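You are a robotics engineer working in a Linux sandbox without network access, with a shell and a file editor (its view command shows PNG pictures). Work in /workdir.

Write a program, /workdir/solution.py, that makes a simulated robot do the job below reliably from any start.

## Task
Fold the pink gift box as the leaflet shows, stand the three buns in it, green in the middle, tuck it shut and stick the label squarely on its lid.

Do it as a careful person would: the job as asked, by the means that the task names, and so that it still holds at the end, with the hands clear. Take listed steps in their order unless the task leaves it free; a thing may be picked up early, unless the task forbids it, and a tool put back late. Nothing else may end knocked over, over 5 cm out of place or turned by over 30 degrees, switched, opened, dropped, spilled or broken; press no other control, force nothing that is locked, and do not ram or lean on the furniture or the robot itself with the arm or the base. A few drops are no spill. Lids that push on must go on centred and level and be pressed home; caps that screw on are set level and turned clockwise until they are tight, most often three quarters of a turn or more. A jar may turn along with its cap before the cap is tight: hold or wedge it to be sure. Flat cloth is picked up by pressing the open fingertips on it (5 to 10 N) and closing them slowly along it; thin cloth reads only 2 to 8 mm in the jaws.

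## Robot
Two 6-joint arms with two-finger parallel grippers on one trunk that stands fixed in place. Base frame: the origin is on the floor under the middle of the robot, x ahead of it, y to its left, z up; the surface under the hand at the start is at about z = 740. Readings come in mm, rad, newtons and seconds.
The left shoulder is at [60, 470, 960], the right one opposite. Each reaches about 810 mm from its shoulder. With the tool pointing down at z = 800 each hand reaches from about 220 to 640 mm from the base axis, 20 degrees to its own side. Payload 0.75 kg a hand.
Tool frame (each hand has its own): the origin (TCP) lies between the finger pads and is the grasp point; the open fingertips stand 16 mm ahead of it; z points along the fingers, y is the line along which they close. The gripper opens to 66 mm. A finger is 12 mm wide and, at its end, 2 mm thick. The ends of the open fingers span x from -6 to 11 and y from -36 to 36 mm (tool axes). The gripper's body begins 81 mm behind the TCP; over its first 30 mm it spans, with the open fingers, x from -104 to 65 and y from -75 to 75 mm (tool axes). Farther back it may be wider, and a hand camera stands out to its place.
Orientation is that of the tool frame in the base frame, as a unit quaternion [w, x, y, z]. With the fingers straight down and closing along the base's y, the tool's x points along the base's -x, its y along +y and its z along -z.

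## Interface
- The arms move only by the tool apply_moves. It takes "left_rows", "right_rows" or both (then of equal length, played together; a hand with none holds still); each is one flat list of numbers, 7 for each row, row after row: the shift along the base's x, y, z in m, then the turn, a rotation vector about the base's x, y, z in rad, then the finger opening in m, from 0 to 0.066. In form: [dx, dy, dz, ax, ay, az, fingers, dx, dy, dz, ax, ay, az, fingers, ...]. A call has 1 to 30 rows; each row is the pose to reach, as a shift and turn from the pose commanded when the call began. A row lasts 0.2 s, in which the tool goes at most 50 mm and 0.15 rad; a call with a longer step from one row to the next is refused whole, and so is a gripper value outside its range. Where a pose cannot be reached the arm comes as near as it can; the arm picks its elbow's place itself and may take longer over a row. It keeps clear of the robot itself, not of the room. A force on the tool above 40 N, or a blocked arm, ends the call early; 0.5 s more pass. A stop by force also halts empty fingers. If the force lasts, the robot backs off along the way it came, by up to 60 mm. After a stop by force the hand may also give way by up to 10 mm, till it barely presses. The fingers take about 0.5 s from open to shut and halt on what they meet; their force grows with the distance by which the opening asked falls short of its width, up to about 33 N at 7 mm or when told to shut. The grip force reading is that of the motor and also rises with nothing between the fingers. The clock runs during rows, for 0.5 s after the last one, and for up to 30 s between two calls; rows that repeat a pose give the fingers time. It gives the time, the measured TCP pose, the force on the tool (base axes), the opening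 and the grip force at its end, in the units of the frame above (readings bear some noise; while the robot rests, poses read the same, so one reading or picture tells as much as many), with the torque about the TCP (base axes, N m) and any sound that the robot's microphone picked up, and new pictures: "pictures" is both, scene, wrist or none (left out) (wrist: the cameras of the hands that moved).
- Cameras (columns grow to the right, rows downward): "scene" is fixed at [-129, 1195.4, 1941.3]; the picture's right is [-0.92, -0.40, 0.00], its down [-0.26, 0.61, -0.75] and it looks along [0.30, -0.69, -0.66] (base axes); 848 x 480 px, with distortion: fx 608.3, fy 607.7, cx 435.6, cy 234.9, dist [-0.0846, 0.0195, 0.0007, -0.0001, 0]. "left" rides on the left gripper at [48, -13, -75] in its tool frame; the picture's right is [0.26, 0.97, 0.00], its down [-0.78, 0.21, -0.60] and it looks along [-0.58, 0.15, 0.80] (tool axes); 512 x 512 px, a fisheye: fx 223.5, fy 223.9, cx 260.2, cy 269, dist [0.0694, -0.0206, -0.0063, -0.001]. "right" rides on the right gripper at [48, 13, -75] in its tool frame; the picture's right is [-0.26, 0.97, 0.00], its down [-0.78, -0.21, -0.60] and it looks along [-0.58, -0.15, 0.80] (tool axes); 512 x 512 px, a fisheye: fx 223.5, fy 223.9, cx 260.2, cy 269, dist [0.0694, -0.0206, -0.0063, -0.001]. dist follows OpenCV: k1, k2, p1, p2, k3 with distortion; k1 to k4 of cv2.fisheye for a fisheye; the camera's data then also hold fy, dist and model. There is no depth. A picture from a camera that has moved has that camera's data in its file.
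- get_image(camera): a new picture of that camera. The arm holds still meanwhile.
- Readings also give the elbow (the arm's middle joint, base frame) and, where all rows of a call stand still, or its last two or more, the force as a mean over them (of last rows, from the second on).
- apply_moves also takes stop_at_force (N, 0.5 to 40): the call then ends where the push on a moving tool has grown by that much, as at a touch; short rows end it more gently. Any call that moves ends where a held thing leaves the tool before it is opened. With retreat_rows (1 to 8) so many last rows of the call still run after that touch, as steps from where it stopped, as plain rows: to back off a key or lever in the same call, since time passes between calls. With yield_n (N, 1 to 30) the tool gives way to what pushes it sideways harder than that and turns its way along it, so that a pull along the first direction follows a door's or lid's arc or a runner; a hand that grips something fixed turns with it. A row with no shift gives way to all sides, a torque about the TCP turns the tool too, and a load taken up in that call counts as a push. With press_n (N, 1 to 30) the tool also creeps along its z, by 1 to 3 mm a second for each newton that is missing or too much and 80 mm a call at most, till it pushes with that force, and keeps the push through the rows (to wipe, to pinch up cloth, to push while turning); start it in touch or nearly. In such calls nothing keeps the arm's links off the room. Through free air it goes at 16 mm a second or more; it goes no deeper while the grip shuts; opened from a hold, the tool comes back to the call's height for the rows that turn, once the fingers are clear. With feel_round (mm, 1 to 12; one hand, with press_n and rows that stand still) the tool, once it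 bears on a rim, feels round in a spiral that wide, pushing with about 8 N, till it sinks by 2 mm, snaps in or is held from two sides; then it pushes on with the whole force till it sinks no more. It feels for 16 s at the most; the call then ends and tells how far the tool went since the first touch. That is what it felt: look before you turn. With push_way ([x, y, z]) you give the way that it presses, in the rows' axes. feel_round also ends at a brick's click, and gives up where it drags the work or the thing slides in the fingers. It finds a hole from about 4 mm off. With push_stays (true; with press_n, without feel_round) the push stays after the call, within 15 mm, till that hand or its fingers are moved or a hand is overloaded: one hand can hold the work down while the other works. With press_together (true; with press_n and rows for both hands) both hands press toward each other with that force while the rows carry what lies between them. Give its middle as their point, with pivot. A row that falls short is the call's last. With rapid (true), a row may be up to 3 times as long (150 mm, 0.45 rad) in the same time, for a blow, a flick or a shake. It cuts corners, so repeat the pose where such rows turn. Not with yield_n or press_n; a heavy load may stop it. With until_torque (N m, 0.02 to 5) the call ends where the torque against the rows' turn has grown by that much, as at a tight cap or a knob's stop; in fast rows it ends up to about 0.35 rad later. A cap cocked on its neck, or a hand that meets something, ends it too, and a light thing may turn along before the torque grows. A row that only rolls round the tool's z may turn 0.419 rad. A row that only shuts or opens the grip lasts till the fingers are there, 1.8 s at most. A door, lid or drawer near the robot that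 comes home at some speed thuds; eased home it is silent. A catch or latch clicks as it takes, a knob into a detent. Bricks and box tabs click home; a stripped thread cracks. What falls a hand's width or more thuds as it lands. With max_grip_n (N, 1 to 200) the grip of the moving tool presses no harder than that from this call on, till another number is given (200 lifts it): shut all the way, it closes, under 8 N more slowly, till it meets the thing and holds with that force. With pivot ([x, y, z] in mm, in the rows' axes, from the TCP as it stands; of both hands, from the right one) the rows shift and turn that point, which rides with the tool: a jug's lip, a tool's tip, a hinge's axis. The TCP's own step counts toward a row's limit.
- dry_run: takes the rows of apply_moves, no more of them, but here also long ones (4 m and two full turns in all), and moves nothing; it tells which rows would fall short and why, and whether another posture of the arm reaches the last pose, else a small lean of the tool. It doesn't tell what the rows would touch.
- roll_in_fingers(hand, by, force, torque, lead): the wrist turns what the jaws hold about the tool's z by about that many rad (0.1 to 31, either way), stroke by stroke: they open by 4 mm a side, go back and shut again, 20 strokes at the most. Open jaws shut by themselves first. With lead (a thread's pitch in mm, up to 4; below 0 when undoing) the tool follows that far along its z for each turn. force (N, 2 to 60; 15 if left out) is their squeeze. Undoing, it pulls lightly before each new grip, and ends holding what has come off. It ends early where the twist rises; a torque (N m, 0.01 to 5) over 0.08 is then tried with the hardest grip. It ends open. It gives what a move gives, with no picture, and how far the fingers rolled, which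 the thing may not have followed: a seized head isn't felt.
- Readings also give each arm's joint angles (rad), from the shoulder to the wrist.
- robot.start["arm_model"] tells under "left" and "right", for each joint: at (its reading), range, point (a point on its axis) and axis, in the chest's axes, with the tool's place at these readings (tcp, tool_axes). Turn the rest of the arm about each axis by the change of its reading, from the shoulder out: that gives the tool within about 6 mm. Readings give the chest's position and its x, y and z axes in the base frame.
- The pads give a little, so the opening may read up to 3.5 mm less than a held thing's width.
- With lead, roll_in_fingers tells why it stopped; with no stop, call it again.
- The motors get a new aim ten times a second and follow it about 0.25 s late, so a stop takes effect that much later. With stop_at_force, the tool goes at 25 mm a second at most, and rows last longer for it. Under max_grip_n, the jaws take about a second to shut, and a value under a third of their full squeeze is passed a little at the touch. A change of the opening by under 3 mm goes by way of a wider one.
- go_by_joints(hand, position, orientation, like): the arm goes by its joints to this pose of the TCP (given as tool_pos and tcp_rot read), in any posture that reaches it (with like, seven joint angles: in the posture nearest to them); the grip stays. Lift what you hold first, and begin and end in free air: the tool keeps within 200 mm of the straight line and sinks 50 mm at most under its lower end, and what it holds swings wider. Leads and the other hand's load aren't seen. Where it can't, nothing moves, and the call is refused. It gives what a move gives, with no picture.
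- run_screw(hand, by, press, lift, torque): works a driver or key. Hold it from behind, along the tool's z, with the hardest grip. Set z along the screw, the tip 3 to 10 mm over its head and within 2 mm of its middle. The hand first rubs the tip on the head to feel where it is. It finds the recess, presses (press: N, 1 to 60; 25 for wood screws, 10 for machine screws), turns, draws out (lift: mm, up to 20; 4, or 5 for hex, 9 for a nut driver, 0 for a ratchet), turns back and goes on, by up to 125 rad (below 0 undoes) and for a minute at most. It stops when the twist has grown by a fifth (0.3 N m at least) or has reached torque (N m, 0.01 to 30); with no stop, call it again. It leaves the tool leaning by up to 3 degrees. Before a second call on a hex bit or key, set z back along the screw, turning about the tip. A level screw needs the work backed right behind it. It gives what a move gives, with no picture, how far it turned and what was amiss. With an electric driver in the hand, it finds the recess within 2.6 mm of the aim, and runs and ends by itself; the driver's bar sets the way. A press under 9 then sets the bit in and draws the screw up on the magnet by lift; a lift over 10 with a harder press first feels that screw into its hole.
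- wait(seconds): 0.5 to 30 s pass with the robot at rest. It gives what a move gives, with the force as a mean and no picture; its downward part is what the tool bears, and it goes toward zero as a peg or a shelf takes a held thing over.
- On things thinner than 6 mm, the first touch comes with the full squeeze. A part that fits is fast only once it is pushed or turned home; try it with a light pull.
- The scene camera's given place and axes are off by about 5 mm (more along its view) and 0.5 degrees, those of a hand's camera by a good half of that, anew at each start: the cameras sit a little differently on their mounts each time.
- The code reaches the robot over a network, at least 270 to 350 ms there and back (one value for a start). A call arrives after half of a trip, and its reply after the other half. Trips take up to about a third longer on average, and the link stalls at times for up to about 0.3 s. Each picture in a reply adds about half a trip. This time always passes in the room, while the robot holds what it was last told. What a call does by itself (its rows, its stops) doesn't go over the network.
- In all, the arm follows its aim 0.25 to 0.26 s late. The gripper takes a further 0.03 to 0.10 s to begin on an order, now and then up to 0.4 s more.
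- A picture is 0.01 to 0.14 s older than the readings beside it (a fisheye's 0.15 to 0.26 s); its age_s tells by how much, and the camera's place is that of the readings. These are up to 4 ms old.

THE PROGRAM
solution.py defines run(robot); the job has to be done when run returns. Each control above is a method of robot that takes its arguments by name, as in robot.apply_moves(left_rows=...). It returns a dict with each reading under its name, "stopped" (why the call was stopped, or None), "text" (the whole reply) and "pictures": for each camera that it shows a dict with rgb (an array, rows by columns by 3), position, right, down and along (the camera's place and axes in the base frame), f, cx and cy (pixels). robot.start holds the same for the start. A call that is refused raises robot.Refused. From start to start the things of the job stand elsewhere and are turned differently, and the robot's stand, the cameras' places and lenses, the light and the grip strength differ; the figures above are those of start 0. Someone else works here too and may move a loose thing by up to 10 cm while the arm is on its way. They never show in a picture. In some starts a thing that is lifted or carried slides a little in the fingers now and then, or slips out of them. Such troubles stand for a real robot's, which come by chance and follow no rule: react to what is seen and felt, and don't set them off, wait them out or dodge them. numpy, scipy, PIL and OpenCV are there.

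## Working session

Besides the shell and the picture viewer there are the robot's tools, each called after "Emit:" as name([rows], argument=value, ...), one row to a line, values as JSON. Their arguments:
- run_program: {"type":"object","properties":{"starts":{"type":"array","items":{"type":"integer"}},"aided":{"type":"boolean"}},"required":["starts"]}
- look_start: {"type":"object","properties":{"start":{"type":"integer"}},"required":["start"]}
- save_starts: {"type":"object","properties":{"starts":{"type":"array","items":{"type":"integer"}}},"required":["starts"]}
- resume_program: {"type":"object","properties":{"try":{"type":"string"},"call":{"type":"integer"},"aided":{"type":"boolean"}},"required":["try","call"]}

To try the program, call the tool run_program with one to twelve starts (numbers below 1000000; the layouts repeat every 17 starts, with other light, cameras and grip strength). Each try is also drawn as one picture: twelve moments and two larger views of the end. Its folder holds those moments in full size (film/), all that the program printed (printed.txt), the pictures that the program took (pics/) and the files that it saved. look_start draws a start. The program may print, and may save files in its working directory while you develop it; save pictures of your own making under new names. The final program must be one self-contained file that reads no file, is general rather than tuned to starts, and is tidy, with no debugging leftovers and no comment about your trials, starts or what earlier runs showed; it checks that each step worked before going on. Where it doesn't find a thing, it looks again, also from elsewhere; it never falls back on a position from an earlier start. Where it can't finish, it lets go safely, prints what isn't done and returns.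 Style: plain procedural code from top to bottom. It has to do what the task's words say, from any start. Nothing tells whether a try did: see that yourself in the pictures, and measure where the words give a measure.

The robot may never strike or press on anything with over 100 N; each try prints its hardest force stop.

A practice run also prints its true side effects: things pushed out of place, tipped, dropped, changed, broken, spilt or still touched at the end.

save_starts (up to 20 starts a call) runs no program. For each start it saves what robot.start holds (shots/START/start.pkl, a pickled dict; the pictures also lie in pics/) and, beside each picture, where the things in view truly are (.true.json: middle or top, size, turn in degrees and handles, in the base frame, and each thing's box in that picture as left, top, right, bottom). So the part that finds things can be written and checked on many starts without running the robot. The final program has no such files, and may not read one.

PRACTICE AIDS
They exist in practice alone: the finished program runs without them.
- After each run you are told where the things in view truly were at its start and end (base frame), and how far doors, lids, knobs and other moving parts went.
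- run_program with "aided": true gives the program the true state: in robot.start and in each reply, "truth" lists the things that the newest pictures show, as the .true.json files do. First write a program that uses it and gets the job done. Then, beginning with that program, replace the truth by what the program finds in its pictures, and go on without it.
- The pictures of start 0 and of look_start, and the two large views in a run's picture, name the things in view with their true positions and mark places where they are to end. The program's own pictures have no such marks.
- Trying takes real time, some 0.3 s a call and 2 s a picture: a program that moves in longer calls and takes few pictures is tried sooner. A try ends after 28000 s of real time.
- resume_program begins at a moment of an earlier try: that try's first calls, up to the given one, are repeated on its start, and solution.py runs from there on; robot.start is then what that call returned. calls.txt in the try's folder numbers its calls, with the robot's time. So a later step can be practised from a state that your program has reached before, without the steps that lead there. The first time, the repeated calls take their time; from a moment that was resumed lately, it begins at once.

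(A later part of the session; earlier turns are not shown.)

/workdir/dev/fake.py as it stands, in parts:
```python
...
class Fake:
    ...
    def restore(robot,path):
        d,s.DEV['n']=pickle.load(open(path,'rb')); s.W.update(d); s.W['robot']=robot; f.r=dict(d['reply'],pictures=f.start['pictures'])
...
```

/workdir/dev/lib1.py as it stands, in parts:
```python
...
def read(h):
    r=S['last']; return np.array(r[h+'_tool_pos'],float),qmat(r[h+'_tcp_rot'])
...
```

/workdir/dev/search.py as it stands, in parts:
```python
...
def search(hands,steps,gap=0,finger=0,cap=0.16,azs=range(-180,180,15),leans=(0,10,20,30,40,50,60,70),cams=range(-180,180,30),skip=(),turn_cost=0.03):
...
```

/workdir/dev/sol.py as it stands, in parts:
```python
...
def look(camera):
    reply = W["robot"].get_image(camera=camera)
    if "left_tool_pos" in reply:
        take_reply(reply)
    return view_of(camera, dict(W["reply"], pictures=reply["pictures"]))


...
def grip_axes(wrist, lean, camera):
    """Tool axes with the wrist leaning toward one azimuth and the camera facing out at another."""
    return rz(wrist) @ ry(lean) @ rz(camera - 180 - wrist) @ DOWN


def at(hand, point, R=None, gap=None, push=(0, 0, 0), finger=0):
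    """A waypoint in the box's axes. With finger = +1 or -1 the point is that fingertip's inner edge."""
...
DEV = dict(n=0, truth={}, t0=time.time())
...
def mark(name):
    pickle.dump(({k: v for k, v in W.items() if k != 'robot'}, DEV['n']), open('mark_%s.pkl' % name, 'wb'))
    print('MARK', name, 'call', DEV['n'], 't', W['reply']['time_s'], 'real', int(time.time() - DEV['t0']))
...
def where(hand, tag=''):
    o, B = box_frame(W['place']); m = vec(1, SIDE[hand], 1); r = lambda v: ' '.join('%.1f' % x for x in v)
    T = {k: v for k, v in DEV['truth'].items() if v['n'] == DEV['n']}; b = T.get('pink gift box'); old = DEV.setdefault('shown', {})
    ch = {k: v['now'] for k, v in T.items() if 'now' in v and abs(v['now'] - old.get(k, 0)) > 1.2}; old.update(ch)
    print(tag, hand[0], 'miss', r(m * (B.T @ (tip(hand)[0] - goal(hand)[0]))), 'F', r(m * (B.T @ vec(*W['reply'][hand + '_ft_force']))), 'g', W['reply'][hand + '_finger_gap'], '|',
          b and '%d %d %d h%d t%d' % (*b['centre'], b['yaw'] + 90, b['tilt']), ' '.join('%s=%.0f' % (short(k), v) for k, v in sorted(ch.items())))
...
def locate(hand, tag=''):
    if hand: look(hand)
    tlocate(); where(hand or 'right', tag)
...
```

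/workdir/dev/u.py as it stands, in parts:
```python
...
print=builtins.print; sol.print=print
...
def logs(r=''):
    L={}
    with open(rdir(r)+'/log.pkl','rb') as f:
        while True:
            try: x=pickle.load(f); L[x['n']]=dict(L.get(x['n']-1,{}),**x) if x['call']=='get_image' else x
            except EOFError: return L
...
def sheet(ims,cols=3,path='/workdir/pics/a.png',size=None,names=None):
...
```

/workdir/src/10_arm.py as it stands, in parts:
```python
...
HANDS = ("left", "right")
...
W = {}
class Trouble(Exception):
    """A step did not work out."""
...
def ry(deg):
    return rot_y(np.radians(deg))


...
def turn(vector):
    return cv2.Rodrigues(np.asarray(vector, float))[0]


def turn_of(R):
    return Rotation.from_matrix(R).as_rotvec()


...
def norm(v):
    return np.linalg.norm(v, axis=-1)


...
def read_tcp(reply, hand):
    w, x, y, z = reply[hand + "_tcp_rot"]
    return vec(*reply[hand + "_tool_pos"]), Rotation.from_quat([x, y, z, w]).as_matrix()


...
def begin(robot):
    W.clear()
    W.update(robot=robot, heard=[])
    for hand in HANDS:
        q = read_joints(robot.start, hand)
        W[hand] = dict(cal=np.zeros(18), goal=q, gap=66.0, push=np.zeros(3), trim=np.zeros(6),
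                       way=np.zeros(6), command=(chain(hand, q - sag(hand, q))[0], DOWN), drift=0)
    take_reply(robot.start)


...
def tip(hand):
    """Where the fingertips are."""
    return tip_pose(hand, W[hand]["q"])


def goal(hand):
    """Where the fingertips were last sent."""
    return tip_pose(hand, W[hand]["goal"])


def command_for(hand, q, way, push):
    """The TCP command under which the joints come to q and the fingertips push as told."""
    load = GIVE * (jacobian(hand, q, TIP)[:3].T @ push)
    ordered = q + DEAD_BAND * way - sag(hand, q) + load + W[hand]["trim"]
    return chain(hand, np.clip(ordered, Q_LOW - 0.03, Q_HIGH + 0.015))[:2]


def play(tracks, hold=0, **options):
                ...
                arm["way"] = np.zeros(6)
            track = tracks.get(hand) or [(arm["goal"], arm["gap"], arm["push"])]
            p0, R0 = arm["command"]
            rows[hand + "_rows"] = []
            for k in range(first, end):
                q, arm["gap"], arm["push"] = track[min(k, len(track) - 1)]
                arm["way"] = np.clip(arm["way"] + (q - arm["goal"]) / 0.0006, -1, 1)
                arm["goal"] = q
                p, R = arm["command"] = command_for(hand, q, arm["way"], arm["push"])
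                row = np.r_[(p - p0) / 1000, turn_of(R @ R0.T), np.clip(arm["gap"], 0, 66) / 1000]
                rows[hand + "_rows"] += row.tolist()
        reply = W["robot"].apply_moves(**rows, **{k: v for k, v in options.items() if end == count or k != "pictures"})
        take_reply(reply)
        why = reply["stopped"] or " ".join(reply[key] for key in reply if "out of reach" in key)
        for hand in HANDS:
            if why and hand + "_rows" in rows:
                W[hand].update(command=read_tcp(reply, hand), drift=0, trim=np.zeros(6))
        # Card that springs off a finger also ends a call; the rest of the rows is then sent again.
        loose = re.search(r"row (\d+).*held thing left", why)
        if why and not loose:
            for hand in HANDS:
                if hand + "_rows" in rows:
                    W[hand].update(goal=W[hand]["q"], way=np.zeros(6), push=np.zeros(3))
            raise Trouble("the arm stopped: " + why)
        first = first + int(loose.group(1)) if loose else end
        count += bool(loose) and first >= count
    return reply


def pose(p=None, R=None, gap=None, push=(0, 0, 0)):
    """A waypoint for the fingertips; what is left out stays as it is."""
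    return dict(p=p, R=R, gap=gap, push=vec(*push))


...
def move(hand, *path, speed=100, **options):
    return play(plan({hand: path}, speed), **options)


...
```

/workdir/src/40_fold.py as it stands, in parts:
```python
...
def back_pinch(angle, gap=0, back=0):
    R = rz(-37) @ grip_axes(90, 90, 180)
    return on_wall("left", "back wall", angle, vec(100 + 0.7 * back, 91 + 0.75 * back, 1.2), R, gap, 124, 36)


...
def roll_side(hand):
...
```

```bash
cd /workdir && cat src/40_fold.py src/80_dev.py dev/e18.py dev/e19.py b.sh l.sh
```

```text
# ---------------------------------------------------------------- folding

def on_card(hand, x, y, R, gap, above=0, force=0):
    """A waypoint at which the lowest corner of the fingertips stands on the flat card, or above it."""
    corner = 5 * abs(R[2, 0]) + (gap / 2 + 2) * abs(R[2, 1])
    return at(hand, (x, y, 2.4 + corner + above), R, gap, (0, 0, -force))


def hold_down(hand, x, y, R, force=17, gap=66, above=80):
    """Press the card onto the table with the fingertips."""
    path = [on_card(hand, x, y, R, gap, *step) for step in ((above, 0), (8, 0), (0.5, 0), (0, force))]
    travel({hand: path})
    move(hand, *path[1:])


def let_go(hand, rise=70):
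    p, R = goal(hand)
    move(hand, pose(p), pose(p + 4 * UP), pose(p + rise * UP))


def pry(hand, hinge, out, length, camera, angle):
    """Lever a flat panel up: one fingertip stands on its crease, the other grips its edge."""
    way, hinge = vec(cos(out), sin(out), 0), vec(*hinge, 0)
    outer = 1 if grip_axes(0, 0, camera)[:, 1] @ way > 0 else -1

    def at_edge(lean, off, z, down=0, inward=0):
        return at(hand, hinge + way * (length + off) + UP * z, grip_axes(out, lean, camera), length,
                  -UP * down - way * inward, outer)

    def on_crease(lean, inward=0):
        return dict(at(hand, hinge + UP * 2.4, grip_axes(out, lean, camera), length,
                       -UP * 12 - way * inward, -outer), gap=length - 20)

    travel({hand: [at_edge(5, 6, 40), on_crease(0), on_crease(-angle)]})
    move(hand, at_edge(5, 6, 8))
    move(hand, at_edge(5, 6, 3), at_edge(5, 5, 0), at_edge(5, 0, 0, 1, 3.5), at_edge(5, 0, 0, 3, 3.5),
         at_edge(2.2, 0, 0, 12, 3.5), speed=40)
    W[hand]["gap"] = length - 20
    reply = move(hand, *[on_crease(lean, 3.5) for lean in (2.2, 2.2, 2.2, 1.2, 0.2)],
                 *[on_crease(-lean) for lean in np.linspace(3, angle, int(angle / 5))], max_grip_n=9)
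    where(hand, "pried")  # DEV
    W[hand]["gap"] = length + 4
    wide = min(length + 12, 66)
    move(hand, at(hand, hinge + UP * 4, grip_axes(out, -angle, camera), wide, finger=-outer),
         at(hand, hinge + UP * 45, grip_axes(out, 5 - angle, camera), wide, finger=-outer), max_grip_n=200)
    return reply[hand + "_finger_gap"] > length - 7


def on_panel(hand, name, folds, point, R=None, gap=None, push=(0, 0, 0), finger=0):
    """A waypoint that rides on a panel of the left half, mirrored for the right hand."""
    shift, P = panel_frame(name, folds)
    return with_folds(hand, folds, at(hand, shift + P @ vec(*point), None if R is None else P @ R, gap, P @ vec(*push), finger))  # DEV
    return at(hand, shift + P @ vec(*point), None if R is None else P @ R, gap, P @ vec(*push), finger)


def slide(place):
    """Drag the flat blank to a place with both hands on its side panels."""
    def both(*steps):
        return {hand: [at(hand, (20, 125, z), grip_axes(0, 0, 150), 66, -force * UP) for z, force in steps]
                for hand in HANDS}

    travel(both((60, 0)))
    move_both(both((10, 0), (3, 0), (2.5, 6)))
    paths = both((2.5, 6))
    for W["place"] in np.linspace(W["place"], place, 5)[1:]:
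        for hand, (point,) in both((2.5, 6)).items():
            paths[hand].append(dict(point, push=point["push"] + 2.4 * unit(point["p"] - paths[hand][-1]["p"])))
    for path in paths.values():
        path += [dict(path[-1], push=path[-1]["push"] * part) for part in (1, 1, 0.8, 0.6, 0.4, 0.2, 0, 0)]
    move_both(paths, speed=50)
    move_both(both((5, 0), (70, 0)))


def on_wall(hand, wall, angle, point, R, gap, most, depth):
    """A pinch on a long wall. Beyond the angle `most` the hand turns no further: it opens and presses."""
    shift, P = panel_frame(wall, {wall: angle})
    push = -UP * np.interp(angle, (110, 140), (0, 3.5))
    if angle > most + 6:
        gap = 3 + depth * np.tan(np.radians(angle - most))
    axes = panel_frame(wall, {wall: min(angle, most + 6 - min(max(angle - most - 6, 0) / 3, 6))})[1] @ R
    return with_folds(hand, {wall: angle}, at(hand, shift + P @ point, axes, gap, push, -np.sign(R[2, 1]) * (angle > most)))  # DEV
    return at(hand, shift + P @ point, axes, gap, push, -np.sign(R[2, 1]) * (angle > most))


def front_pinch(angle, gap=0, back=0):
    R = rz(-24) @ grip_axes(180, 90, 90)
    return on_wall("left", "front wall", angle, vec(-91, 42, 1.2) - back * R[:, 2], R, gap, 132, 22)


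def back_pinch(angle, gap=0, back=0):
    R = rz(-37) @ grip_axes(90, 90, 180)
    return on_wall("left", "back wall", angle, vec(100 + 0.7 * back, 91 + 0.75 * back, 1.2), R, gap, 124, 36)


def swing(pinch, start, end, **options):
    move("left", *[pinch(a) for a in np.linspace(start, end, int(abs(end - start) / 4) + 2)[1:]], **options)


def rest(seconds):
    take_reply(W["robot"].wait(seconds=seconds))


def raise_front_wall():
    hold_down("right", 17, 56, grip_axes(100, 33, 270), gap=46)
    locate("left")
    pry("left", (-51, 80), 180, 59, 90, 42)
    W["folds"]["front wall"] = 20
    locate("left")

    angle = W["folds"]["front wall"]
    R = ry(-5) @ grip_axes(90, 24, 90)
    overlap = (58.5 * sin(angle) - 4) / -R[2, 2]

    def behind(angle, up=0, out=0, force=0, gap=62):
        shift, P = panel_frame("front wall", {"front wall": angle})
        point = shift + P @ vec(-110, 50, 0) + overlap * R[:, 2] + vec(-out, 0, up)
        return with_folds("left", {"front wall": angle}, at("left", point, R, gap, (force, 0, 0), finger=-1))

    travel({"left": [behind(angle, 45, 7), front_pinch(90, 20)]})
    move("left", behind(angle, 0, 7), behind(angle), behind(angle, force=1.2), behind(angle, force=2.4), speed=60)
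    where("left", "touch")  # DEV
    move("left", *[behind(a, (a - angle) / 35, 0, 2.4, min(overlap * cos(a) / sin(a) + 20, 62))
                   for a in np.linspace(angle, 88, 12)], speed=60)
    where("left", "raised")  # DEV
    move("left", behind(88, 2, force=2.4, gap=0), speed=15, hold=2)
    where("left", "shut")  # DEV
    move("left", front_pinch(93, 0, 21 - overlap), front_pinch(93, 12, 21 - overlap), front_pinch(93, 12, 21 - overlap),
         front_pinch(93, 12), front_pinch(93, 12), front_pinch(90), hold=2)
    where("left", "pinched")  # DEV
    W["folds"]["front wall"] = 88
    let_go("right", 15)
    move("right", at("right", (30, 150, 90)))


def has_card(hand):
    return 1.0 < W["reply"][hand + "_finger_gap"] < 5


def crease_wall(pinch, wall, start, peak):
    if not has_card("left"):
        raise Trouble("the %s is not between the fingers" % wall)
    swing(pinch, start, peak)
    where("left", "over")  # DEV
    rest(8)
    swing(pinch, peak, 92)
    where("left", "back")  # DEV
    W["folds"][wall] = 90


def ear_pinch(wall, ear, gap=0, back=0, finger=0):
    point = vec(74, 124, CARD / 2 - 2 * finger) + back * vec(0.9, 0.6, 0)
    return on_panel("left", "left back ear", {"back wall": wall, "left back ear": ear}, point,
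                    rz(-38) @ grip_axes(90, 90, 180), gap, finger=finger)


def raise_back_wall():
    hold_down("right", 0, 156, grip_axes(90, 28, 90))
    locate("left")
    pry("left", (70, 99), 90, 48.7, 180, 33)
    locate("left")
    under = [at("left", point, grip_axes(60, 33, 170), 30, finger=1) for point in
             ((78, 158, 40), (78, 155, 10), (78, 153, 4.5), (78, 142, 4.5), (78, 139, 13), (77, 132, 22))]
    up = [ear_pinch(a, np.interp(a, (0, 45, 90), (62, 38, -4))) for a in np.linspace(0, 98, 14)]
    travel({"left": under[:1] + up})
    move("left", *under[1:], ear_pinch(0, 62, 30, finger=1), speed=45)
    move("left", ear_pinch(0, 62, 6, finger=1), ear_pinch(0, 62), hold=2)
    move("left", *up)
    where("left", "up")  # DEV
    move("left", ear_pinch(80, -4), ear_pinch(62, 0), ear_pinch(62, 0, 50), ear_pinch(54, 0, 50, 20), back_pinch(52, 50, 88))
    W["folds"]["back wall"] = 42


def grip_back_wall(angle):
    travel({"left": [back_pinch(angle, 50, 88)] + [back_pinch(a) for a in np.linspace(angle, 152, 8)]})
    move("left", back_pinch(angle, 50), back_pinch(angle), hold=3)
    where("left", "deep")  # DEV


def fold_ear(hand, wall, peak=142):
    way, name = (1 if wall == "back" else -1), "left %s ear" % wall
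    leans = ((58, 80, 104), (50, 54, 62), (90, 100, 115)) if way > 0 else ((109, 98, 88), (46, 50, 54), (90, 95, 113))

    stands = min(W["folds"][wall + " wall"], 88)

    def behind(angle, off=0, up=0, out=0):
        shift, P = panel_frame(name, {wall + " wall": np.interp(angle, (40, 100), (stands, stands + 3)), name: angle})
        R = grip_axes(*[np.interp(angle, (0, 80, 145), lean) for lean in leans])
        point = shift + P @ vec(way * np.interp(angle, (55, 100), (62, 80)), 139, -4 - off) + vec(0, out, up)
        return with_folds(hand, {name: angle}, at(hand, point, R, 0, P[:, 2] * (off == 0) * max(angle, 0) / 108))

    start = W["folds"].get("%s %s ear" % (hand, wall), 0)
    path = [behind(start, 10, 50, 40), behind(start, 10)] + [behind(a) for a in np.linspace(start, peak, 12)]
    travel({hand: path})
    move(hand, *path[1:], speed=70)
    where(hand, "ear")  # DEV
    rest(6)
    move(hand, *[behind(a, 1) for a in np.linspace(peak, 70, 6)], behind(70, 3, 70, 30))
    W["folds"]["%s %s ear" % (hand, wall)] = 84


def side_pose(hand, outer, inner, lean, gap, finger, off=0, up=0):
    """A fingertip on the inner wall's outside. A gap below zero sets the other fingertip's y instead."""
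    top = inner * np.interp(inner, (22, 100), (0.1, 0.5))
    folds = {"left outer wall": outer, "left wall top": top, "left inner wall": inner - top}
    shift, P = panel_frame("left inner wall", folds)
    point = shift + P @ vec(-9, 204, -off) + UP * up
    R = ry(np.interp(lean, (18, 38), (-26, 0))) @ grip_axes(90, lean, 180)
    if gap < 0:
        gap = min((-gap - point[1]) / cos(lean), 66)
    return with_folds(hand, folds, at(hand, point, R, gap, finger=finger))


def lift_side(hand):
    under = [at(hand, (-9, y, z), grip_axes(90, 38, 180), 44, finger=1)
             for y, z in ((240, 50), (238, 10), (234, 4.5), (210, 4.5))]
    lift = [side_pose(hand, *step, 44, 1) for step in
            ((10, 22, 42), (25, 28, 46), (45, 36, 40), (62, 45, 30), (76, 56, 20), (84, 70, 12), (85, 90, 10))]
    travel({hand: under + lift})
    move(hand, *under[1:], *lift, speed=60, hold=10)
    where(hand, "lifted")  # DEV
    move(hand, *[side_pose(hand, *step, 44, 1) for step in ((78, 70, 14), (62, 52, 22), (42, 36, 32))],
         side_pose(hand, 42, 36, 32, 44, 1, 8, 45), speed=80)
    W["folds"].update({hand + " outer wall": 50, hand + " wall top": 17, hand + " inner wall": 22})


def roll_side(hand):
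    outer = W["folds"][hand + " outer wall"]
    inner = W["folds"][hand + " wall top"] + W["folds"][hand + " inner wall"]

    def push(outer, inner, lean, y, off=1, up=0):
        return side_pose(hand, outer, inner, lean, -y, -1, off, up)

    path = [push(outer, inner, 34, 300, 12, 40), push(outer, inner, 34, 300, 10), push(outer, inner, 34, 300, 2),
            push((outer + 80) / 2, (inner + 66) / 2, 30, 300, 2), push(80, 66, 24, 135), push(86, 80, 20, 120),
            push(86, 95, 15, 112), push(87, 110, 10, 108), push(87, 125, 4, 107.5), push(87, 140, 0, 107.5, 0.5)]
    travel({hand: path})
    move(hand, *path[1:], speed=50)
    where(hand, 140)  # DEV
    move(hand, push(88, 155, 0, 107, 0), push(89, 168, 0, 106, 0), speed=30)
    where(hand, 168)  # DEV
    move(hand, at(hand, (-9, 100.3, 26), None, 0), hold=2)
    where(hand, "pinched")  # DEV


# ---------------------------------------------------------------- DEV
import pickle, os, time, sys, traceback
np.set_printoptions(precision=1, suppress=True, linewidth=200)
LOG = []
_print = print
def print(*a, **k):
    with open('log.txt', 'a') as f: _print('[%d]' % DEV['n'], *a, **k, file=f)
def say(*a): _print(*a); print(*a)
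DEV = dict(n=0, truth={}, t0=time.time())
class Spy:
    def __init__(s, robot): 
        s.r = robot; s.start = robot.start; s.Refused = robot.Refused
        for t in s.start.get('truth', []): DEV['truth'][t['name'].replace('pink gift box ', '')] = dict(t, n=-1)
    def __getattr__(s, name):
        def call(**k):
            r = getattr(s.r, name)(**k)
            DEV['n'] += 1
            for t in r.get('truth', []): DEV['truth'][t['name'].replace('pink gift box ', '')] = dict(t, n=DEV['n'])
            derive()
            if 'left_tool_pos' in r: take_reply(r)
            extra = {a: b for a, b in r.items() if not a.startswith(('left_', 'right_', 'chest', 'left joints', 'right joints', 'stops so')) and a not in ('text', 'time_s', 'truth', 'pictures') and b}
            if extra: print(name, extra)
            with open('log.pkl', 'ab') as f: pickle.dump(dict(r, n=DEV['n'], call=name, arms={h: dict(W[h]) for h in HANDS}, place=W.get('place'), W={k: v for k, v in W.items() if k not in ('robot', 'reply', 'views')}), f)
            return r
        return call
def mark(name):
    pickle.dump(({k: v for k, v in W.items() if k != 'robot'}, DEV['n']), open('mark_%s.pkl' % name, 'wb'))
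    print('MARK', name, 'call', DEV['n'], 't', W['reply']['time_s'], 'real', int(time.time() - DEV['t0']))
def restore(robot, path):
    d, DEV['n'] = pickle.load(open(path, 'rb')); W.update(d); W['robot'] = robot; take_reply(robot.start)
def short(n): return ''.join(w[0] for w in n.split()).upper()
def truth(tag=''):
    T = {k: v for k, v in DEV['truth'].items() if v['n'] == DEV['n']}
    b = T.get('pink gift box')
    print(tag, b and (b['centre'], b['yaw'] + 90, b['tilt']), ' '.join('%s=%.0f' % (short(k), v['now']) for k, v in sorted(T.items()) if 'now' in v and abs(v['now']) > 0.7))
def run(robot):
    try: dev(Spy(robot))
    except Exception: say(" < ".join("%s:%d" % (f.name, f.lineno) for f in traceback.extract_tb(sys.exc_info()[2])[::-1]), repr(sys.exc_info()[1])[:300])
    print('real', int(time.time() - DEV['t0']))
def resume(robot, run, n):
    import glob
    with open(glob.glob('/workdir/runs/%s*' % run)[0] + '/log.pkl', 'rb') as f:
        while True:
            x = pickle.load(f)
            if x['n'] == n: break
    W.update(x.get('W') or pickle.load(open('/workdir/runs/006_start9/mark_cal.pkl', 'rb'))[0]); W.update(x['arms'], place=x['place'], robot=robot); DEV['n'] = n
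    if DEV.get('fake'): robot.r.r = robot.start = dict(robot.start, **{k: v for k, v in x.items() if k not in ('pictures', 'arms', 'place', 'W', 'box', 'n', 'call')})
    take_reply(robot.start)
def true_place():
    b = DEV['truth']['pink gift box']; hs = [b['yaw'] + 90]
    for k, v in DEV['truth'].items():
        if v['n'] == b['n'] and (k.endswith('outer wall') or k in ('front wall', 'back wall')):
            h = np.degrees(np.arctan2(v['axis'][1], v['axis'][0])); hs.append(hs[0] + (h - hs[0] + 45) % 90 - 45)
    return vec(b['centre'][0], b['centre'][1], np.mean(hs))
def tlocate():
    if DEV.get('fake'): return
    if 'toff' not in W: W['toff'] = W['place'] - true_place()
    W['place'] = true_place() + W['toff']
    W.setdefault('folds', {}).update({k: v['now'] for k, v in DEV['truth'].items() if 'now' in v and v['n'] == DEV['n']})
def where(hand, tag=''):
    o, B = box_frame(W['place']); m = vec(1, SIDE[hand], 1); r = lambda v: ' '.join('%.1f' % x for x in v)
    T = {k: v for k, v in DEV['truth'].items() if v['n'] == DEV['n']}; b = T.get('pink gift box'); old = DEV.setdefault('shown', {})
    ch = {k: v['now'] for k, v in T.items() if 'now' in v and abs(v['now'] - old.get(k, 0)) > 1.2}; old.update(ch)
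    print(tag, hand[0], 'miss', r(m * (B.T @ (tip(hand)[0] - goal(hand)[0]))), 'F', r(m * (B.T @ vec(*W['reply'][hand + '_ft_force']))), 'g', W['reply'][hand + '_finger_gap'], '|',
          b and '%d %d %d h%d t%d' % (*b['centre'], b['yaw'] + 90, b['tilt']), ' '.join('%s=%.0f' % (short(k), v) for k, v in sorted(ch.items())))
def moving(*names): DEV['moving']=names
def peek(hand,tag=''):
    look(hand); tlocate(); where(hand,tag)
def locate(hand, tag=''):
    if hand: look(hand)
    tlocate(); where(hand or 'right', tag)
def with_folds(hand, folds, point): return dict(point, folds={k.replace('left', hand): v for k, v in folds.items()})
def derive():
    T = DEV['truth']; n = DEV['n']; b = T.get('pink gift box')
    if not b or b['n'] != n: return
    B = rz(b['yaw'] + 90)
    for wall, sg in (('front', -1), ('back', 1)):
        if T.get(wall + ' wall', {}).get('n') == n: continue
        for h in HANDS:
            e = T.get('%s %s ear' % (h, wall), {})
            if e.get('n') == n:
                a = vec(*e['axis']) @ B * sg * SIDE[h]
                T[wall + ' wall'] = dict(now=np.degrees(np.arctan2(a[2], sg * a[0])), n=n, axis=B[:, 1])
def expect(name, lo, hi=200):
    v = DEV['truth'].get(name, {}).get('now', lo)
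    if not DEV.get('fake') and not lo <= v <= hi: raise Trouble('%s %s' % (name, v))
def dev(robot):
    restore(robot,'/workdir/runs/028_start2/mark_slid.pkl')
    raise_front_wall(); mark('raised')
    W['place']=vec(360,40,3); move('left',front_pinch(88),speed=50)
    crease_wall(front_pinch,'front wall',88,156)
    move('left',front_pinch(92,24),front_pinch(92,24,50)); locate('left'); mark('front'); expect('front wall',80)
    raise_back_wall(); locate('left')
    grip_back_wall(52); let_go('right'); park('right'); mark('deep')
    crease_wall(back_pinch,'back wall',52,149)
    W['place']=vec(368,45,0); move('left',back_pinch(90),speed=50)
    move('left',back_pinch(88,40),back_pinch(88,40,88)); locate('left','rest'); mark('back')
    hold_down('left',0,50,ry(-12)@grip_axes(90,22,0),14,0,100)
    travel({'right':[at('right',(-20,250,100),grip_axes(90,0,10))]}); locate('right'); mark('floor')
    pry('right',(-14,167),90,57,0,42); move('right',at('right',(-20,250,100),grip_axes(90,0,10))); locate('right')
    fold_ear('right','back'); fold_ear('right','front'); locate('right'); mark('ears'); expect('right front ear',65); expect('right back ear',65)
    lift_side('right'); locate('right'); mark('lifted'); roll_side('right'); mark('rolled')
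    move('right',pose(gap=30),at('right',(-34,100,110))); locate('right')
def dev(robot):
    restore(robot,'/workdir/runs/033_start2/mark_held.pkl')
    roll_side('right'); mark('rolled')
    move('right',pose(gap=30),at('right',(-34,100,110))); locate('right')
    move('left',back_pinch(88),back_pinch(88,40),back_pinch(88,40,88)); locate('left'); locate('right'); mark('locked')
#!/bin/bash
# dev build: b.sh experiment.py
cd /workdir; cat src/[1-7]*.py src/80_dev.py > dev/sol.py; cat dev/sol.py dev/$1 > solution.py; python3 -m py_compile solution.py
#!/bin/bash
cd /workdir; n=$(ls runs | tail -1 | cut -c1-3); for d in runs/${1:-$n}_*; do echo "== $d"; grep '^\[' $d/log.txt | cut -c1-${2:-170}; done; date +%H:%M
```

```bash
cd /workdir && ./l.sh 034 300; cat dev/f.py dev/u.py dev/q.py dev/fake.py; cat runs/034_start2/calls.txt | tail -15 | cut -c1-200
```

```text
== runs/034_start2
[107] 140 r miss 2.5 -0.3 3.3 F -1.4 4.2 3.2 g 33.4 | 367 48 741 h0 t0 BW=90 FW=82 LBE=4 RBE=89 RFE=89 RIW=55 ROW=88 RWT=80
[108] apply_moves {'stopped': 'stopped in row 3 (right hand): the held thing left the tool; the commanded pose is now the measured one', 'stopped in row 3 (right hand)': 'the held thing left the tool; the commanded pose is now the measured one'}
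[109] 168 r miss 5.0 -2.6 8.8 F 0.3 -2.4 3.2 g 18.4 | 369 49 741 h0 t0 RIW=77 ROW=90 RWT=85
[110] pinched r miss 4.9 -1.7 11.4 F 1.4 -0.6 -1.6 g 8.5 | 369 50 742 h0 t0 RIW=111 RWT=69
[110] MARK rolled call 110 t 332.2 real 53
[112]  r miss 3.4 -4.3 11.6 F 0.3 -0.4 -3.4 g 29.7 | 367 48 743 h0 t1 RFE=82 RIW=56 RWT=46
[114]  l miss 3.1 -1.0 9.6 F 3.3 -1.5 -2.8 g 40.2 | 368 46 741 h0 t0 BW=80 RBE=78 ROW=50
[115]  r miss 3.1 -6.1 12.7 F 0.7 -3.7 -0.7 g 29.7 | 368 46 741 h0 t0 
[115] MARK locked call 115 t 337.8 real 68
[115] real 68
04:23
from u import *
def dump(run,ns=None,hands=HANDS):
    L=logs(run)
    for n,x in L.items():
        if ns and n not in ns: continue
        W.update(x['W']); W.update(x['arms']); o,B=box_frame(x['place']); s='%d %s '%(n,x['call'][:5])
        for h in hands:
            r=lambda v:' '.join('%.1f'%a for a in v)
            s+=' | %s at %s miss %s F %s g %.1f'%(h[0],' '.join('%.0f'%a for a in (tip(h)[0]-o)@B),r((tip(h)[0]-goal(h)[0])@B),r(vec(*x[h+'_ft_force'])@B),x[h+'_finger_gap'])
        print(s)
if __name__=='__main__': dump(sys.argv[1],range(int(sys.argv[2]),int(sys.argv[3])+1),sys.argv[4:] or HANDS)
import pickle, glob, sys
from PIL import Image, ImageDraw
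from sol import *
import sol, builtins
print=builtins.print; sol.print=print
def rdir(r): return r if '/' in str(r) else sorted(glob.glob('/workdir/runs/%s*'%r))[-1]
def logs(r=''):
    L={}
    with open(rdir(r)+'/log.pkl','rb') as f:
        while True:
            try: x=pickle.load(f); L[x['n']]=dict(L.get(x['n']-1,{}),**x) if x['call']=='get_image' else x
            except EOFError: return L
def usemark(r,name): W.update(pickle.load(open(rdir(r)+'/mark_%s.pkl'%name,'rb'))[0])
def sheet(ims,cols=3,path='/workdir/pics/a.png',size=None,names=None):
    ims=[i if isinstance(i,Image.Image) else Image.fromarray(np.ascontiguousarray(i)) for i in ims]
    if size: ims=[i.resize((size,int(size*i.height/i.width)),Image.BICUBIC) for i in ims]
    w=max(i.width for i in ims); h=max(i.height for i in ims); cols=min(cols,len(ims))
    S=Image.new('RGB',(w*cols,h*((len(ims)+cols-1)//cols)))
    for k,i in enumerate(ims):
        S.paste(i,(w*(k%cols),h*(k//cols)))
        if names: ImageDraw.Draw(S).text((w*(k%cols)+3,h*(k//cols)+2),str(names[k]),fill=(255,255,0))
    S.save(path)
import sys,pickle,builtins; sys.path.insert(0,'/workdir')
import solution as S
from solution import *
print=builtins.print
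def use(p): W.update(pickle.load(open('/workdir/runs/'+p+'.pkl','rb'))[0])
def show(h,path):
    for p in path: print(np.round(p['p']),' | '.join(' '.join('%.2f'%x for x in q[2:]) for q in postures(h,p['p'],p['R'])))
"""Kinematic stand-in for checking rows, reach and clearances offline."""
import sys, importlib.util, pickle, numpy as np, os, geom
spec=importlib.util.spec_from_file_location('s','/workdir/solution.py'); s=importlib.util.module_from_spec(spec); spec.loader.exec_module(s)
PP={k:geom.panel_points(v[3]) for k,v in s.PANELS.items()}
class Fake:
    class Refused(Exception): pass
    def __init__(f,start=9):
        f.start=pickle.load(open(f'/workdir/shots/{start}/start.pkl','rb')); f.r=dict(f.start); f.t=0; f.rows=[]
    def get_image(f,camera): return f.r
    def wait(f,seconds): f.t+=seconds; return f.r
    def apply_moves(f,**k):
        r=dict(f.r)
        for h in s.HANDS:
            if h+'_rows' not in k: continue
            A=np.array(k[h+'_rows']).reshape(-1,7); B=np.r_[np.zeros((1,7)),A]
            for a,b in zip(B[:-1],B[1:]):
                assert s.norm(b[:3]-a[:3])<=0.05 and s.norm(s.turn_of(s.turn(b[3:6])@s.turn(a[3:6]).T))<=0.15,(h,a,b)
            q=s.W[h]['goal']; p,R=s.chain(h,q)[:2]; x,y,z,w=s.Rotation.from_matrix(R).as_quat()
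            r[h+'_tool_pos']=p; r[h+'_tcp_rot']=[w,x,y,z]; r[h+'_joint angles']=np.insert(q,2,0); r[h+'_finger_gap']=max(A[-1,6]*1000,2)
        f.t+=len(A)*0.2+0.85; r['time_s']=f.t; f.r=r; return r
real_play=s.play; real_plan=s.plan; ROWF={}
def plan(paths,speed,begins=None):
    if begins: return real_plan(paths,speed,begins)
    T=real_plan(paths,speed); ROWF.clear()
    for h,path in paths.items():
        k0=0; f0=s.DEV.get('lastf',{}).get(h,{})
        for k,pt in enumerate(path):
            k1=len(real_plan({g:p[:k+1] for g,p in paths.items()},speed)[h]); f=pt.get('folds',{})
            for i in range(k0,k1): ROWF[id(T[h][i][0])]={a:v+(f0.get(a,v)-v)*(1-(i+1-k0)/(k1-k0)) for a,v in f.items()}
            k0=k1; f0=f
        s.DEV.setdefault('lastf',{})[h]=f0; s.DEV.setdefault('pinch',{})[h]=set(f0) in ({'back wall'},{'front wall'})
        if s.DEV['pinch'][h] and path[-1]['gap']==0: s.DEV['after']=f0
    return T
s.plan=plan
def play(tracks,hold=0,**o):
    W=s.W; worst={}
    def note(k,v,lim,row):
        if v<lim and v<worst.get(k,(1e9,))[0]: worst[k]=(v,row)
    n=max(len(t) for t in tracks.values())
    for i in range(n):
        pts={}
        if 'place' in W and 'folds' in W:
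            o_,B=s.box_frame(W['place']); folds=dict(W['folds'])
            for h in tracks:
                if tracks[h]: folds.update(ROWF.get(id(tracks[h][min(i,len(tracks[h])-1)][0]),{}))
            for k in PP:
                t,R=s.panel_frame(k,folds); P=o_+(t+PP[k]@R.T)@B.T
                if P[:,2].max()>745 and not any(m in k for m in s.DEV.get('moving',())): pts[k]=P
        st={h:(tracks[h][min(i,len(tracks[h])-1)][:2] if tracks.get(h) else (W[h]['goal'],W[h]['gap'])) for h in s.HANDS}
        po={h:(*s.tip_pose(h,st[h][0]),st[h][1]) for h in s.HANDS}; cl={h:geom.cloud(*po[h]) for h in s.HANDS}
        for k,c in cl['left'].items():
            d,k2=geom.clear(*po['right'],c); note('hands',d,20,'%d %s/%s'%(i,k,k2))
        for h in tracks:
            q=st[h][0]; note(h[0]+' q4',abs(q[4])*100,-1 if sys._getframe(1).f_code.co_name=='travel' else 22,i); note(h[0]+' q2',q[2]*100,55,i); note(h[0]+' lim',100*min((q-s.Q_LOW).min(),(s.Q_HIGH-q).min()),12,i)
            for k,c in cl[h].items():
                note(h[0]+' table',c[:,2].min()-740,-1.5 if k[0]=='f' else 8,'%d %s'%(i,k))
                note(h[0]+' plate',np.maximum(c[:,0]-185,c[:,2]-838).min(),12,'%d %s'%(i,k))
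                note(h[0]+' feeder',np.maximum(np.maximum(c[:,1]+258,c[:,2]-816),260-c[:,0]).min(),8,'%d %s'%(i,k))
                note(h[0]+' leaflet',np.maximum((630+(c[:,2]-740)*0.45-c[:,0])*.9,np.abs(c[:,1]-60)-215).min(),10,'%d %s'%(i,k))
        for h in s.HANDS:
            for k,P in pts.items():
                if h not in tracks and not any(ROWF.values()): continue
                d,k2=geom.clear(*po[h],P)
                if k2[0]=='f' and 0<=st[h][1]<25 and s.DEV.get('pinch',{}).get(h): continue
                note(h[0]+' '+s.short(k),d-1.45,-2.6 if k2[0]=='f' and any(k.endswith(m) for m in s.DEV.get('lastf',{}).get(h,{})) else 3,'%d %s'%(i,k2))
    if worst:
        fr=sys._getframe(1); names=[]
        while fr and fr.f_code.co_name!='run': 
            if fr.f_code.co_name not in ('move','move_both'): names.append('%s:%d'%(fr.f_code.co_name,fr.f_lineno-fr.f_code.co_firstlineno))
            fr=fr.f_back
        print(' ',s.DEV['n']+1,'<'.join(names[:2]),n,'rows:','; '.join('%s %.0f (%s)'%(k,*v) for k,v in worst.items()))
    W.get('folds',{}).update(s.DEV.pop('after',{}))
    return real_play(tracks,hold,**o)
s.play=play
if __name__=='__main__':
    os.makedirs('/tmp/fake',exist_ok=True); os.chdir('/tmp/fake'); os.system('rm -f log.*')
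    s.camera_over_blank=lambda *a:None; s.fit_arms=lambda a,p:(p,[]); sb=s.search_blank; s.search_blank=lambda v: sb(v) if v['camera']=='scene' else None
    f=Fake(int(sys.argv[1]) if len(sys.argv)>1 else 9)
    def restore(robot,path):
        d,s.DEV['n']=pickle.load(open(path,'rb')); s.W.update(d); s.W['robot']=robot; f.r=dict(d['reply'],pictures=f.start['pictures'])
    s.restore=restore; s.DEV['fake']=True
    s.run(f); print('fake ok',s.DEV['n'],'calls',int(f.t),'s',s.W.get('place'))
101 306.2 s get_image
102 311.5 s apply_moves
103 315.2 s apply_moves
104 317.4 s apply_moves
105 317.8 s get_image
106 322.0 s apply_moves
107 327.0 s apply_moves
108 328.6 s apply_moves
109 330.3 s apply_moves
110 332.2 s apply_moves
111 334.6 s apply_moves
112 334.9 s get_image
113 337.8 s apply_moves
114 338.1 s get_image
115 338.7 s get_image
```

```bash
cd /workdir/dev && python3 f.py 034 106 115; python3 - <<'E'
from u import *
L=logs('034')
for n in (107,108,109):
    x=L[n]; print(n, x['text'][:900] if n==108 else '')
    for h in HANDS:
        a=x['arms'][h]; p,R=read_tcp(x,h); print(h,'cmd',a['command'][0],'meas',p,'diff',p-a['command'][0], np.degrees(turn_of(R@a['command'][1].T)))
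E
```

```text
106 apply  | l at 52 90 48 miss -0.2 1.1 -1.5 F -2.2 0.1 6.2 g 2.3 | r at -6 -184 110 miss 0.9 0.5 0.8 F 2.9 2.1 -1.7 g 66.0
107 apply  | l at 52 91 48 miss 0.1 1.2 -1.5 F -1.9 -0.3 7.0 g 2.3 | r at -7 -91 40 miss 2.5 0.3 3.3 F -1.4 -4.2 3.2 g 33.4
108 apply  | l at 53 92 49 miss 1.0 2.3 -1.3 F -1.6 -1.2 0.2 g 2.3 | r at -5 -96 35 miss 4.3 1.6 9.4 F -1.1 -1.4 1.3 g 20.7
109 apply  | l at 53 92 48 miss 1.2 2.8 -1.5 F -1.1 1.2 -0.5 g 2.3 | r at -4 -95 34 miss 5.0 2.6 8.8 F 0.3 2.4 3.2 g 18.4
110 apply  | l at 54 93 48 miss 1.7 3.3 -1.5 F -0.7 1.4 1.3 g 2.3 | r at -4 -99 37 miss 4.9 1.7 11.4 F 1.4 0.6 -1.6 g 8.5
111 apply  | l at 53 91 49 miss 0.7 2.1 -1.3 F -1.5 1.1 0.7 g 2.3 | r at -31 -96 122 miss 3.4 4.3 11.6 F 0.3 0.4 -3.4 g 29.7
112 get_i  | l at 53 91 49 miss 0.7 2.1 -1.3 F -1.5 1.1 0.7 g 2.3 | r at -31 -96 122 miss 3.4 4.3 11.6 F 0.3 0.4 -3.4 g 29.7
113 apply  | l at 59 156 121 miss 3.2 -1.0 9.6 F 3.3 -1.5 -2.8 g 40.2 | r at -30 -94 123 miss 3.1 6.1 12.7 F 0.7 3.7 -0.7 g 29.7
114 get_i  | l at 59 156 121 miss 3.2 -1.0 9.6 F 3.3 -1.5 -2.8 g 40.2 | r at -30 -94 123 miss 3.1 6.1 12.7 F 0.7 3.7 -0.7 g 29.7
115 get_i  | l at 59 158 121 miss 3.1 -1.0 9.6 F 3.3 -1.5 -2.8 g 40.2 | r at -32 -92 123 miss 3.1 6.1 12.7 F 0.7 3.7 -0.7 g 29.7
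107 
left cmd [425.  151.8 803. ] meas [423.5 150.9 802.3] diff [-1.5 -0.9 -0.7] [-0.3  0.6  0.1]
right cmd [353.2 -34.3 802.4] meas [354.5 -41.1 796.4] diff [ 1.3 -6.8 -6. ] [-0.8  0.5 -0.1]
108 time_s: 328.6
left_tool_pos: [424.5, 152.2, 802.6]
left_tcp_rot: [0.333, 0.634, 0.631, -0.297]
left_ft_force: [-1.6, -1.2, 0.2]
left_torque: [0.11, -0.01, 0.01]
left_finger_gap: 2.3
left_grip_force: 25.2
left_joint angles: [0.421, 0.613, 0.0, 1.934, -1.62, -0.791, 0.714]
left_elbow: [262.0, 380.1, 1171.0]
right_tool_pos: [356.2, -45.8, 790.9]
right_tcp_rot: [0.229, 0.027, 0.973, 0.013]
right_ft_force: [-1.1, -1.4, 1.3]
right_torque: [0.12, -0.01, 0.01]
right_finger_gap: 20.7
right_grip_force: 0.4
right_joint angles: [1.114, 0.677, 0.0, 1.564, -0.602, 0.766, 1.581]
right_elbow: [163.0, -260.0, 1155.8]
right joints allow a turn about the tool's z of: [1.396, -4.538]
chest position: [0.2, 0.0, 959.8]
chest axes: [[1.0, 0.0, 0.0], [0.0, 1.0, 0.0], [0.0, 0.0, 1.0]]
stopped in row 3 (right hand): the held thing left the tool; the commanded pose is now the measured one
left cmd [425.  151.8 803. ] meas [424.5 152.2 802.6] diff [-0.5  0.4 -0.4] [-0.3  0.7  0.1]
right cmd [355.1 -47.4 786.9] meas [356.2 -45.8 790.9] diff [1.1 1.6 4. ] [-0.4 -0.2 -0.2]
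109 
left cmd [425.  151.8 803. ] meas [424.8 152.6 802.3] diff [-0.2  0.8 -0.7] [-0.3  0.7  0.1]
right cmd [355.1 -47.4 786.9] meas [356.8 -45.2 790.4] diff [1.7 2.2 3.5] [ 0.1 -0.4  0.2]
```

```bash
cd /workdir/dev && python3 - <<'E'
from u import *
L=logs('034')
x=L[108]; W.update(x['W']); W.update(x['arms'])
for h in HANDS:
    W[h]['trim']=np.zeros(6)
    p,R=read_tcp(x,h); c=command_for(h,W[h]['q'],np.zeros(6),np.zeros(3)); print(h,c[0]-p,np.degrees(turn_of(c[1]@R.T)))
x=L[115]; W.update(x['W']); W.update(x['arms'])
for h in HANDS:
    print(h, tip(h)[0]-goal(h)[0], np.degrees(turn_of(tip(h)[1]@goal(h)[1].T)))
E
```

```text
left [ 4.2 -2.6 10.7] [-0.8 -1.2  0.1]
right [ 3.   5.1 13.4] [ 1.4 -0.8  0.2]
left [ 3.1 -1.   9.6] [-1.1 -0.2  0.6]
right [ 3.1  6.1 12.7] [ 1.3 -0.8  0.2]
```

```bash
cd /workdir && python3 - <<'E'
s=open('src/10_arm.py').read()
a=s.index("        for hand in HANDS:\n            if why and hand + \"_rows\" in rows:")
b=s.index("        first = first + int(loose.group(1))")
s=s[:a]+'''        # Card that springs off a finger also ends a call; the rest of the rows is then sent again.
        loose = re.search(r"row (\\d+).*held thing left", why)
        for hand in HANDS:
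            if why and hand + "_rows" in rows:
                arm = W[hand]
                arm.update(drift=0, trim=np.zeros(6))
                arm["command"] = command_for(hand, arm["q"], np.zeros(6), np.zeros(3))
                if not loose:
                    arm.update(goal=arm["q"], way=np.zeros(6), push=np.zeros(3))
        if why and not loose:
            raise Trouble("the arm stopped: " + why)
'''+s[b:]
s=s.replace('''                p, R = arm["command"] = command_for(hand, q, arm["way"], arm["push"])
''','''                p, R = arm["command"] = step_toward(arm["command"], command_for(hand, q, arm["way"], arm["push"]))
''')
s=s.replace('''def play(tracks''','''def step_toward(start, end):
    """The pose on the way from start to end that one row can reach."""
    shift, swing = end[0] - start[0], turn_of(end[1] @ start[1].T)
    part = 1 / max(norm(shift) / 49, norm(swing) / 0.145, 1)
    return start[0] + part * shift, turn(part * swing) @ start[1]


def play(tracks''')
open('src/10_arm.py','w').write(s)
E
./b.sh e19.py && python3 dev/fake.py 2
```

```text
  106 travel:29<roll_side:10 15 rows: r RIW 2 (6 f-)
  107 roll_side:11<dev:2 21 rows: l BW -2 (0 f-); l L -2 (0 f-); l LBE -3 (0 f-); l LLW -4 (0 f+); r RFE -0 (19 f-)
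  108 roll_side:13<dev:2 3 rows: l BW -2 (0 f-); l L -2 (0 f-); l LBE -3 (0 f-); l LLW -4 (0 f+); r RFE -2 (2 f-)
  109 roll_side:15<dev:2 1 rows: r RFE -7 (0 f-)
  110 dev:3 6 rows: r ROW 2 (0 f-); r RIW -2 (0 f-)
fake ok 114 calls 16 s [365.   48.4   0. ]
```

```bash
cd /workdir && python3 - <<'E'
s=open('src/40_fold.py').read()
a=s.index("    move(hand, at(hand, (-9, 100.3, 26), None, 0), hold=2)")
s=s[:a]+'''    for gap in (15, 12, 10, 8, 0):
        move(hand, at(hand, (-9, 105.2 - max(gap, 9.4) / 2, 24), None, gap), hold=2, speed=20)
        where(hand, gap)  # DEV
'''
open('src/40_fold.py','w').write(s)
E
cat > dev/e19.py <<'E'
def dev(robot):
    restore(robot,'/workdir/runs/033_start2/mark_held.pkl')
    roll_side('right'); mark('rolled'); look('right')
    for f in (4,8,14):
        move('right',at('right',(-9,100.5,24),push=(0,0,-f)),hold=2); where('right',f)
    move('right',pose()); move('right',pose(gap=30),at('right',(-34,100,110))); locate('right')
    move('left',back_pinch(88),back_pinch(88,40),back_pinch(88,40,88)); locate('left'); locate('right'); mark('locked')
E
./b.sh e19.py && python3 dev/fake.py 2 | tail -1
```

```text
fake ok 123 calls 28 s [365.   48.4   0. ]
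```

Emit:
resume_program(try="033_start2", call=105, aided=true)

```text
start 2: the program ran to its end; ended at 350 s after 18 calls; force stops 0; side effects: none; picture: runs/035_start2/film.png
truly, at the start (base frame, mm): pink gift box middle [359.0, -28.0, 741.0], turned -58.0 degrees; purple cased bun middle [282.0, 341.0, 759.0], turned -115.0 degrees; green cased bun middle [399.0, 339.0, 759.0], turned -72.0 degrees; purple cased bun middle [620.0, 261.0, 759.0], turned -20.0 degrees; order label middle [520.0, -346.0, 815.0], turned -87.0 degrees; pink gift box left back ear middle [361.0, 118.0, 741.0], turned to 0.0 degrees (shut 90.0, open 0.0); pink gift box left lid wing middle [434.0, 153.0, 741.0], turned to 0.0 degrees (shut 90.0, open 0.0); pink gift box left inner wall middle [254.0, 138.0, 741.0], turned to -0.0 degrees (shut 90.0, open 0.0); pink gift box left wall top middle [271.0, 112.0, 741.0], turned to -0.0 degrees (shut 90.0, open 0.0); pink gift box left outer wall middle [288.0, 84.0, 741.0], turned to -0.0 degrees (shut 90.0, open 0.0); pink gift box front wall middle [291.0, -70.0, 741.0], turned to 0.0 degrees (shut 90.0, open 0.0); pink gift box left front ear middle [227.0, 34.0, 741.0], turned to -0.0 degrees (shut 90.0, open 0.0); pink gift box right front ear middle [357.0, -174.0, 741.0], turned to -0.0 degrees (shut 90.0, open 0.0); pink gift box back wall middle [427.0, 15.0, 741.0], turned to -0.0 degrees (shut 90.0, open 0.0); pink gift box right outer wall middle [429.0, -140.0, 741.0], turned to -0.0 degrees (shut 90.0, open 0.0); pink gift box lid middle [494.0, 57.0, 741.0], turned to -0.0 degrees (shut 90.0, open 0.0)
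truly, at the end (base frame, mm): pink gift box middle [368.0, 48.0, 741.0], turned -90.0 degrees; purple cased bun middle [282.0, 341.0, 759.0], turned -115.0 degrees; green cased bun middle [399.0, 339.0, 759.0], turned -72.0 degrees; purple cased bun middle [620.0, 261.0, 759.0], turned -20.0 degrees; order label middle [520.0, -346.0, 815.0], turned -87.0 degrees; pink gift box left lid wing middle [421.0, 161.0, 850.0], turned to -1.1 degrees (shut 90.0, open 0.0); pink gift box right wall top middle [367.0, -52.0, 801.0], turned to 72.4 degrees (shut 90.0, open 0.0); pink gift box right lid wing middle [418.0, -65.0, 850.0], turned to 1.2 degrees (shut 90.0, open 0.0); pink gift box right front ear middle [334.0, -52.0, 772.0], turned to 89.5 degrees (shut 90.0, open 0.0); pink gift box right inner wall middle [367.0, -48.0, 773.0], turned to 106.6 degrees (shut 90.0, open 0.0); pink gift box right outer wall middle [367.0, -55.0, 771.0], turned to 89.8 degrees (shut 90.0, open 0.0); pink gift box left back ear middle [419.0, 170.0, 769.0], turned to 3.7 degrees (shut 90.0, open 0.0); pink gift box right back ear middle [396.0, -52.0, 769.0], turned to 89.5 degrees (shut 90.0, open 0.0); pink gift box left wall top middle [369.0, 213.0, 742.0], turned to 1.0 degrees (shut 90.0, open 0.0); pink gift box lid middle [419.0, 48.0, 849.0], turned to -0.3 degrees (shut 90.0, open 0.0); pink gift box left inner wall middle [369.0, 244.0, 743.0], turned to -0.0 degrees (shut 90.0, open 0.0)
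truly, parts that move: pink gift box left back ear turns from 90 (shut) to 0 (open) degrees: 0 at the start, 0 to 4.2 on the way, 3.7 at the end; pink gift box left lid wing turns from 90 (shut) to 0 (open) degrees: 0 at the start, -1.1 to 0 on the way, -1.1 at the end; pink gift box left inner wall turns from 90 (shut) to 0 (open) degrees: -0 at the start, -0 to -0 on the way, -0 at the end; pink gift box left wall top turns from 90 (shut) to 0 (open) degrees: -0 at the start, -0 to 1 on the way, 1 at the end; pink gift box left outer wall turns from 90 (shut) to 0 (open) degrees: -0 at the start, -0 to 0.4 on the way, 0.4 at the end; pink gift box front wall turns from 90 (shut) to 0 (open) degrees: 0 at the start, 0 to 83.6 on the way, 82.1 at the end; pink gift box left front ear turns from 90 (shut) to 0 (open) degrees: -0 at the start, -1.2 to -0 on the way, -1.2 at the end; pink gift box right front ear turns from 90 (shut) to 0 (open) degrees: -0 at the start, -0 to 89.6 on the way, 89.5 at the end
```

```bash
cd /workdir && ./l.sh
```

```text
== runs/035_start2
[107] 140 r miss 2.7 -0.3 3.8 F -1.4 4.1 2.9 g 33.4 | 367 48 741 h0 t0 BW=90 FW=82 LBE=4 RBE=89 RFE=89 RIW=56 ROW=88 RWT=79
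[108] 168 r miss 3.4 -1.7 3.9 F 1.8 -2.9 6.4 g 18.6 | 368 49 741 h0 t0 RIW=77 ROW=89 RWT=87
[109] 15 r miss 3.4 -1.9 5.2 F 0.7 1.0 8.1 g 17.7 | 368 49 741 h0 t0 RIW=79
[110] 12 r miss 3.1 -2.8 5.7 F 0.9 -2.6 0.3 g 15.9 | 368 49 741 h0 t0 RIW=88 RWT=80
[111] 10 r miss 3.4 -2.9 5.7 F 3.0 -4.1 1.1 g 13.8 | 368 49 741 h0 t0 RIW=98 RWT=73
[112] 8 r miss 3.7 -1.0 5.5 F 1.4 -4.5 1.9 g 9.0 | 368 49 741 h0 t0 RIW=108 RWT=72
[113] 0 r miss 3.7 -0.9 5.6 F 1.5 -2.5 0.0 g 8.5 | 368 49 741 h0 t0 
[113] MARK rolled call 113 t 336.6 real 64
[115] 4 r miss 3.2 -0.4 5.5 F 1.0 -1.0 2.1 g 8.5 | 368 48 741 h0 t0 
[116] 8 r miss 3.2 -0.2 5.4 F 1.7 -2.9 8.2 g 8.5 | 368 48 741 h0 t0 
[117] 14 r miss 3.2 -0.1 5.3 F 1.6 -3.7 13.6 g 8.5 | 368 48 741 h0 t0 
[120]  r miss 0.7 1.3 -0.5 F 0.8 -0.3 -2.5 g 30.4 | 368 48 742 h0 t0 RIW=107
[122]  l miss -0.2 0.8 0.8 F 3.6 -0.3 -3.0 g 40.2 | 368 48 741 h0 t0 
[123]  r miss -0.3 1.1 -0.5 F -0.8 0.4 -1.0 g 30.4 | 368 48 741 h0 t0 
[123] MARK locked call 123 t 348.9 real 94
[123] real 94
04:26
```

```bash
cd /workdir/dev && python3 - <<'E'
from u import *
L=logs('035')
for n in range(109,120): 
    t=L[n]['text']; print(n,[l for l in t.split('\n') if not l.startswith(('left','right','time','chest'))])
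ims=[L[n]['pictures'][c]['rgb'] for n in L if L[n]['call']=='get_image' for c in L[n]['pictures']]
sheet(ims[:3],3)
E
cd ..; cat > dev/e19.py <<'E'
def dev(robot):
    restore(robot,'/workdir/runs/035_start2/mark_locked.pkl')
    R=grip_axes(90,10,180)
    P=lambda z,f=0: at('right',(-9,98,z),ry(-20)@R,0,(0,0,-f))
    move('right',P(90),P(68),P(64))
    for f in (2,4,7,10,14,20):
        move('right',P(62,f),hold=2); where('right',f)
    move('right',P(64),P(100)); locate('right'); mark('pressed')
E
./b.sh e19.py && python3 dev/fake.py 2 | tail -3
```

```text
109 []
110 []
111 []
112 []
113 []
114 ['taken']
115 []
116 []
117 []
118 []
119 []
  130 dev:6 2 rows: r TF 3 (0 cam); r ROW 2 (0 f-); r RWT -2 (1 f+); r RIW -2 (1 f+)
  131 dev:7 7 rows: r ROW 2 (0 f-); r RWT -2 (0 f+); r RIW -2 (0 f+)
fake ok 132 calls 13 s [366.   48.4  -0.1]
```

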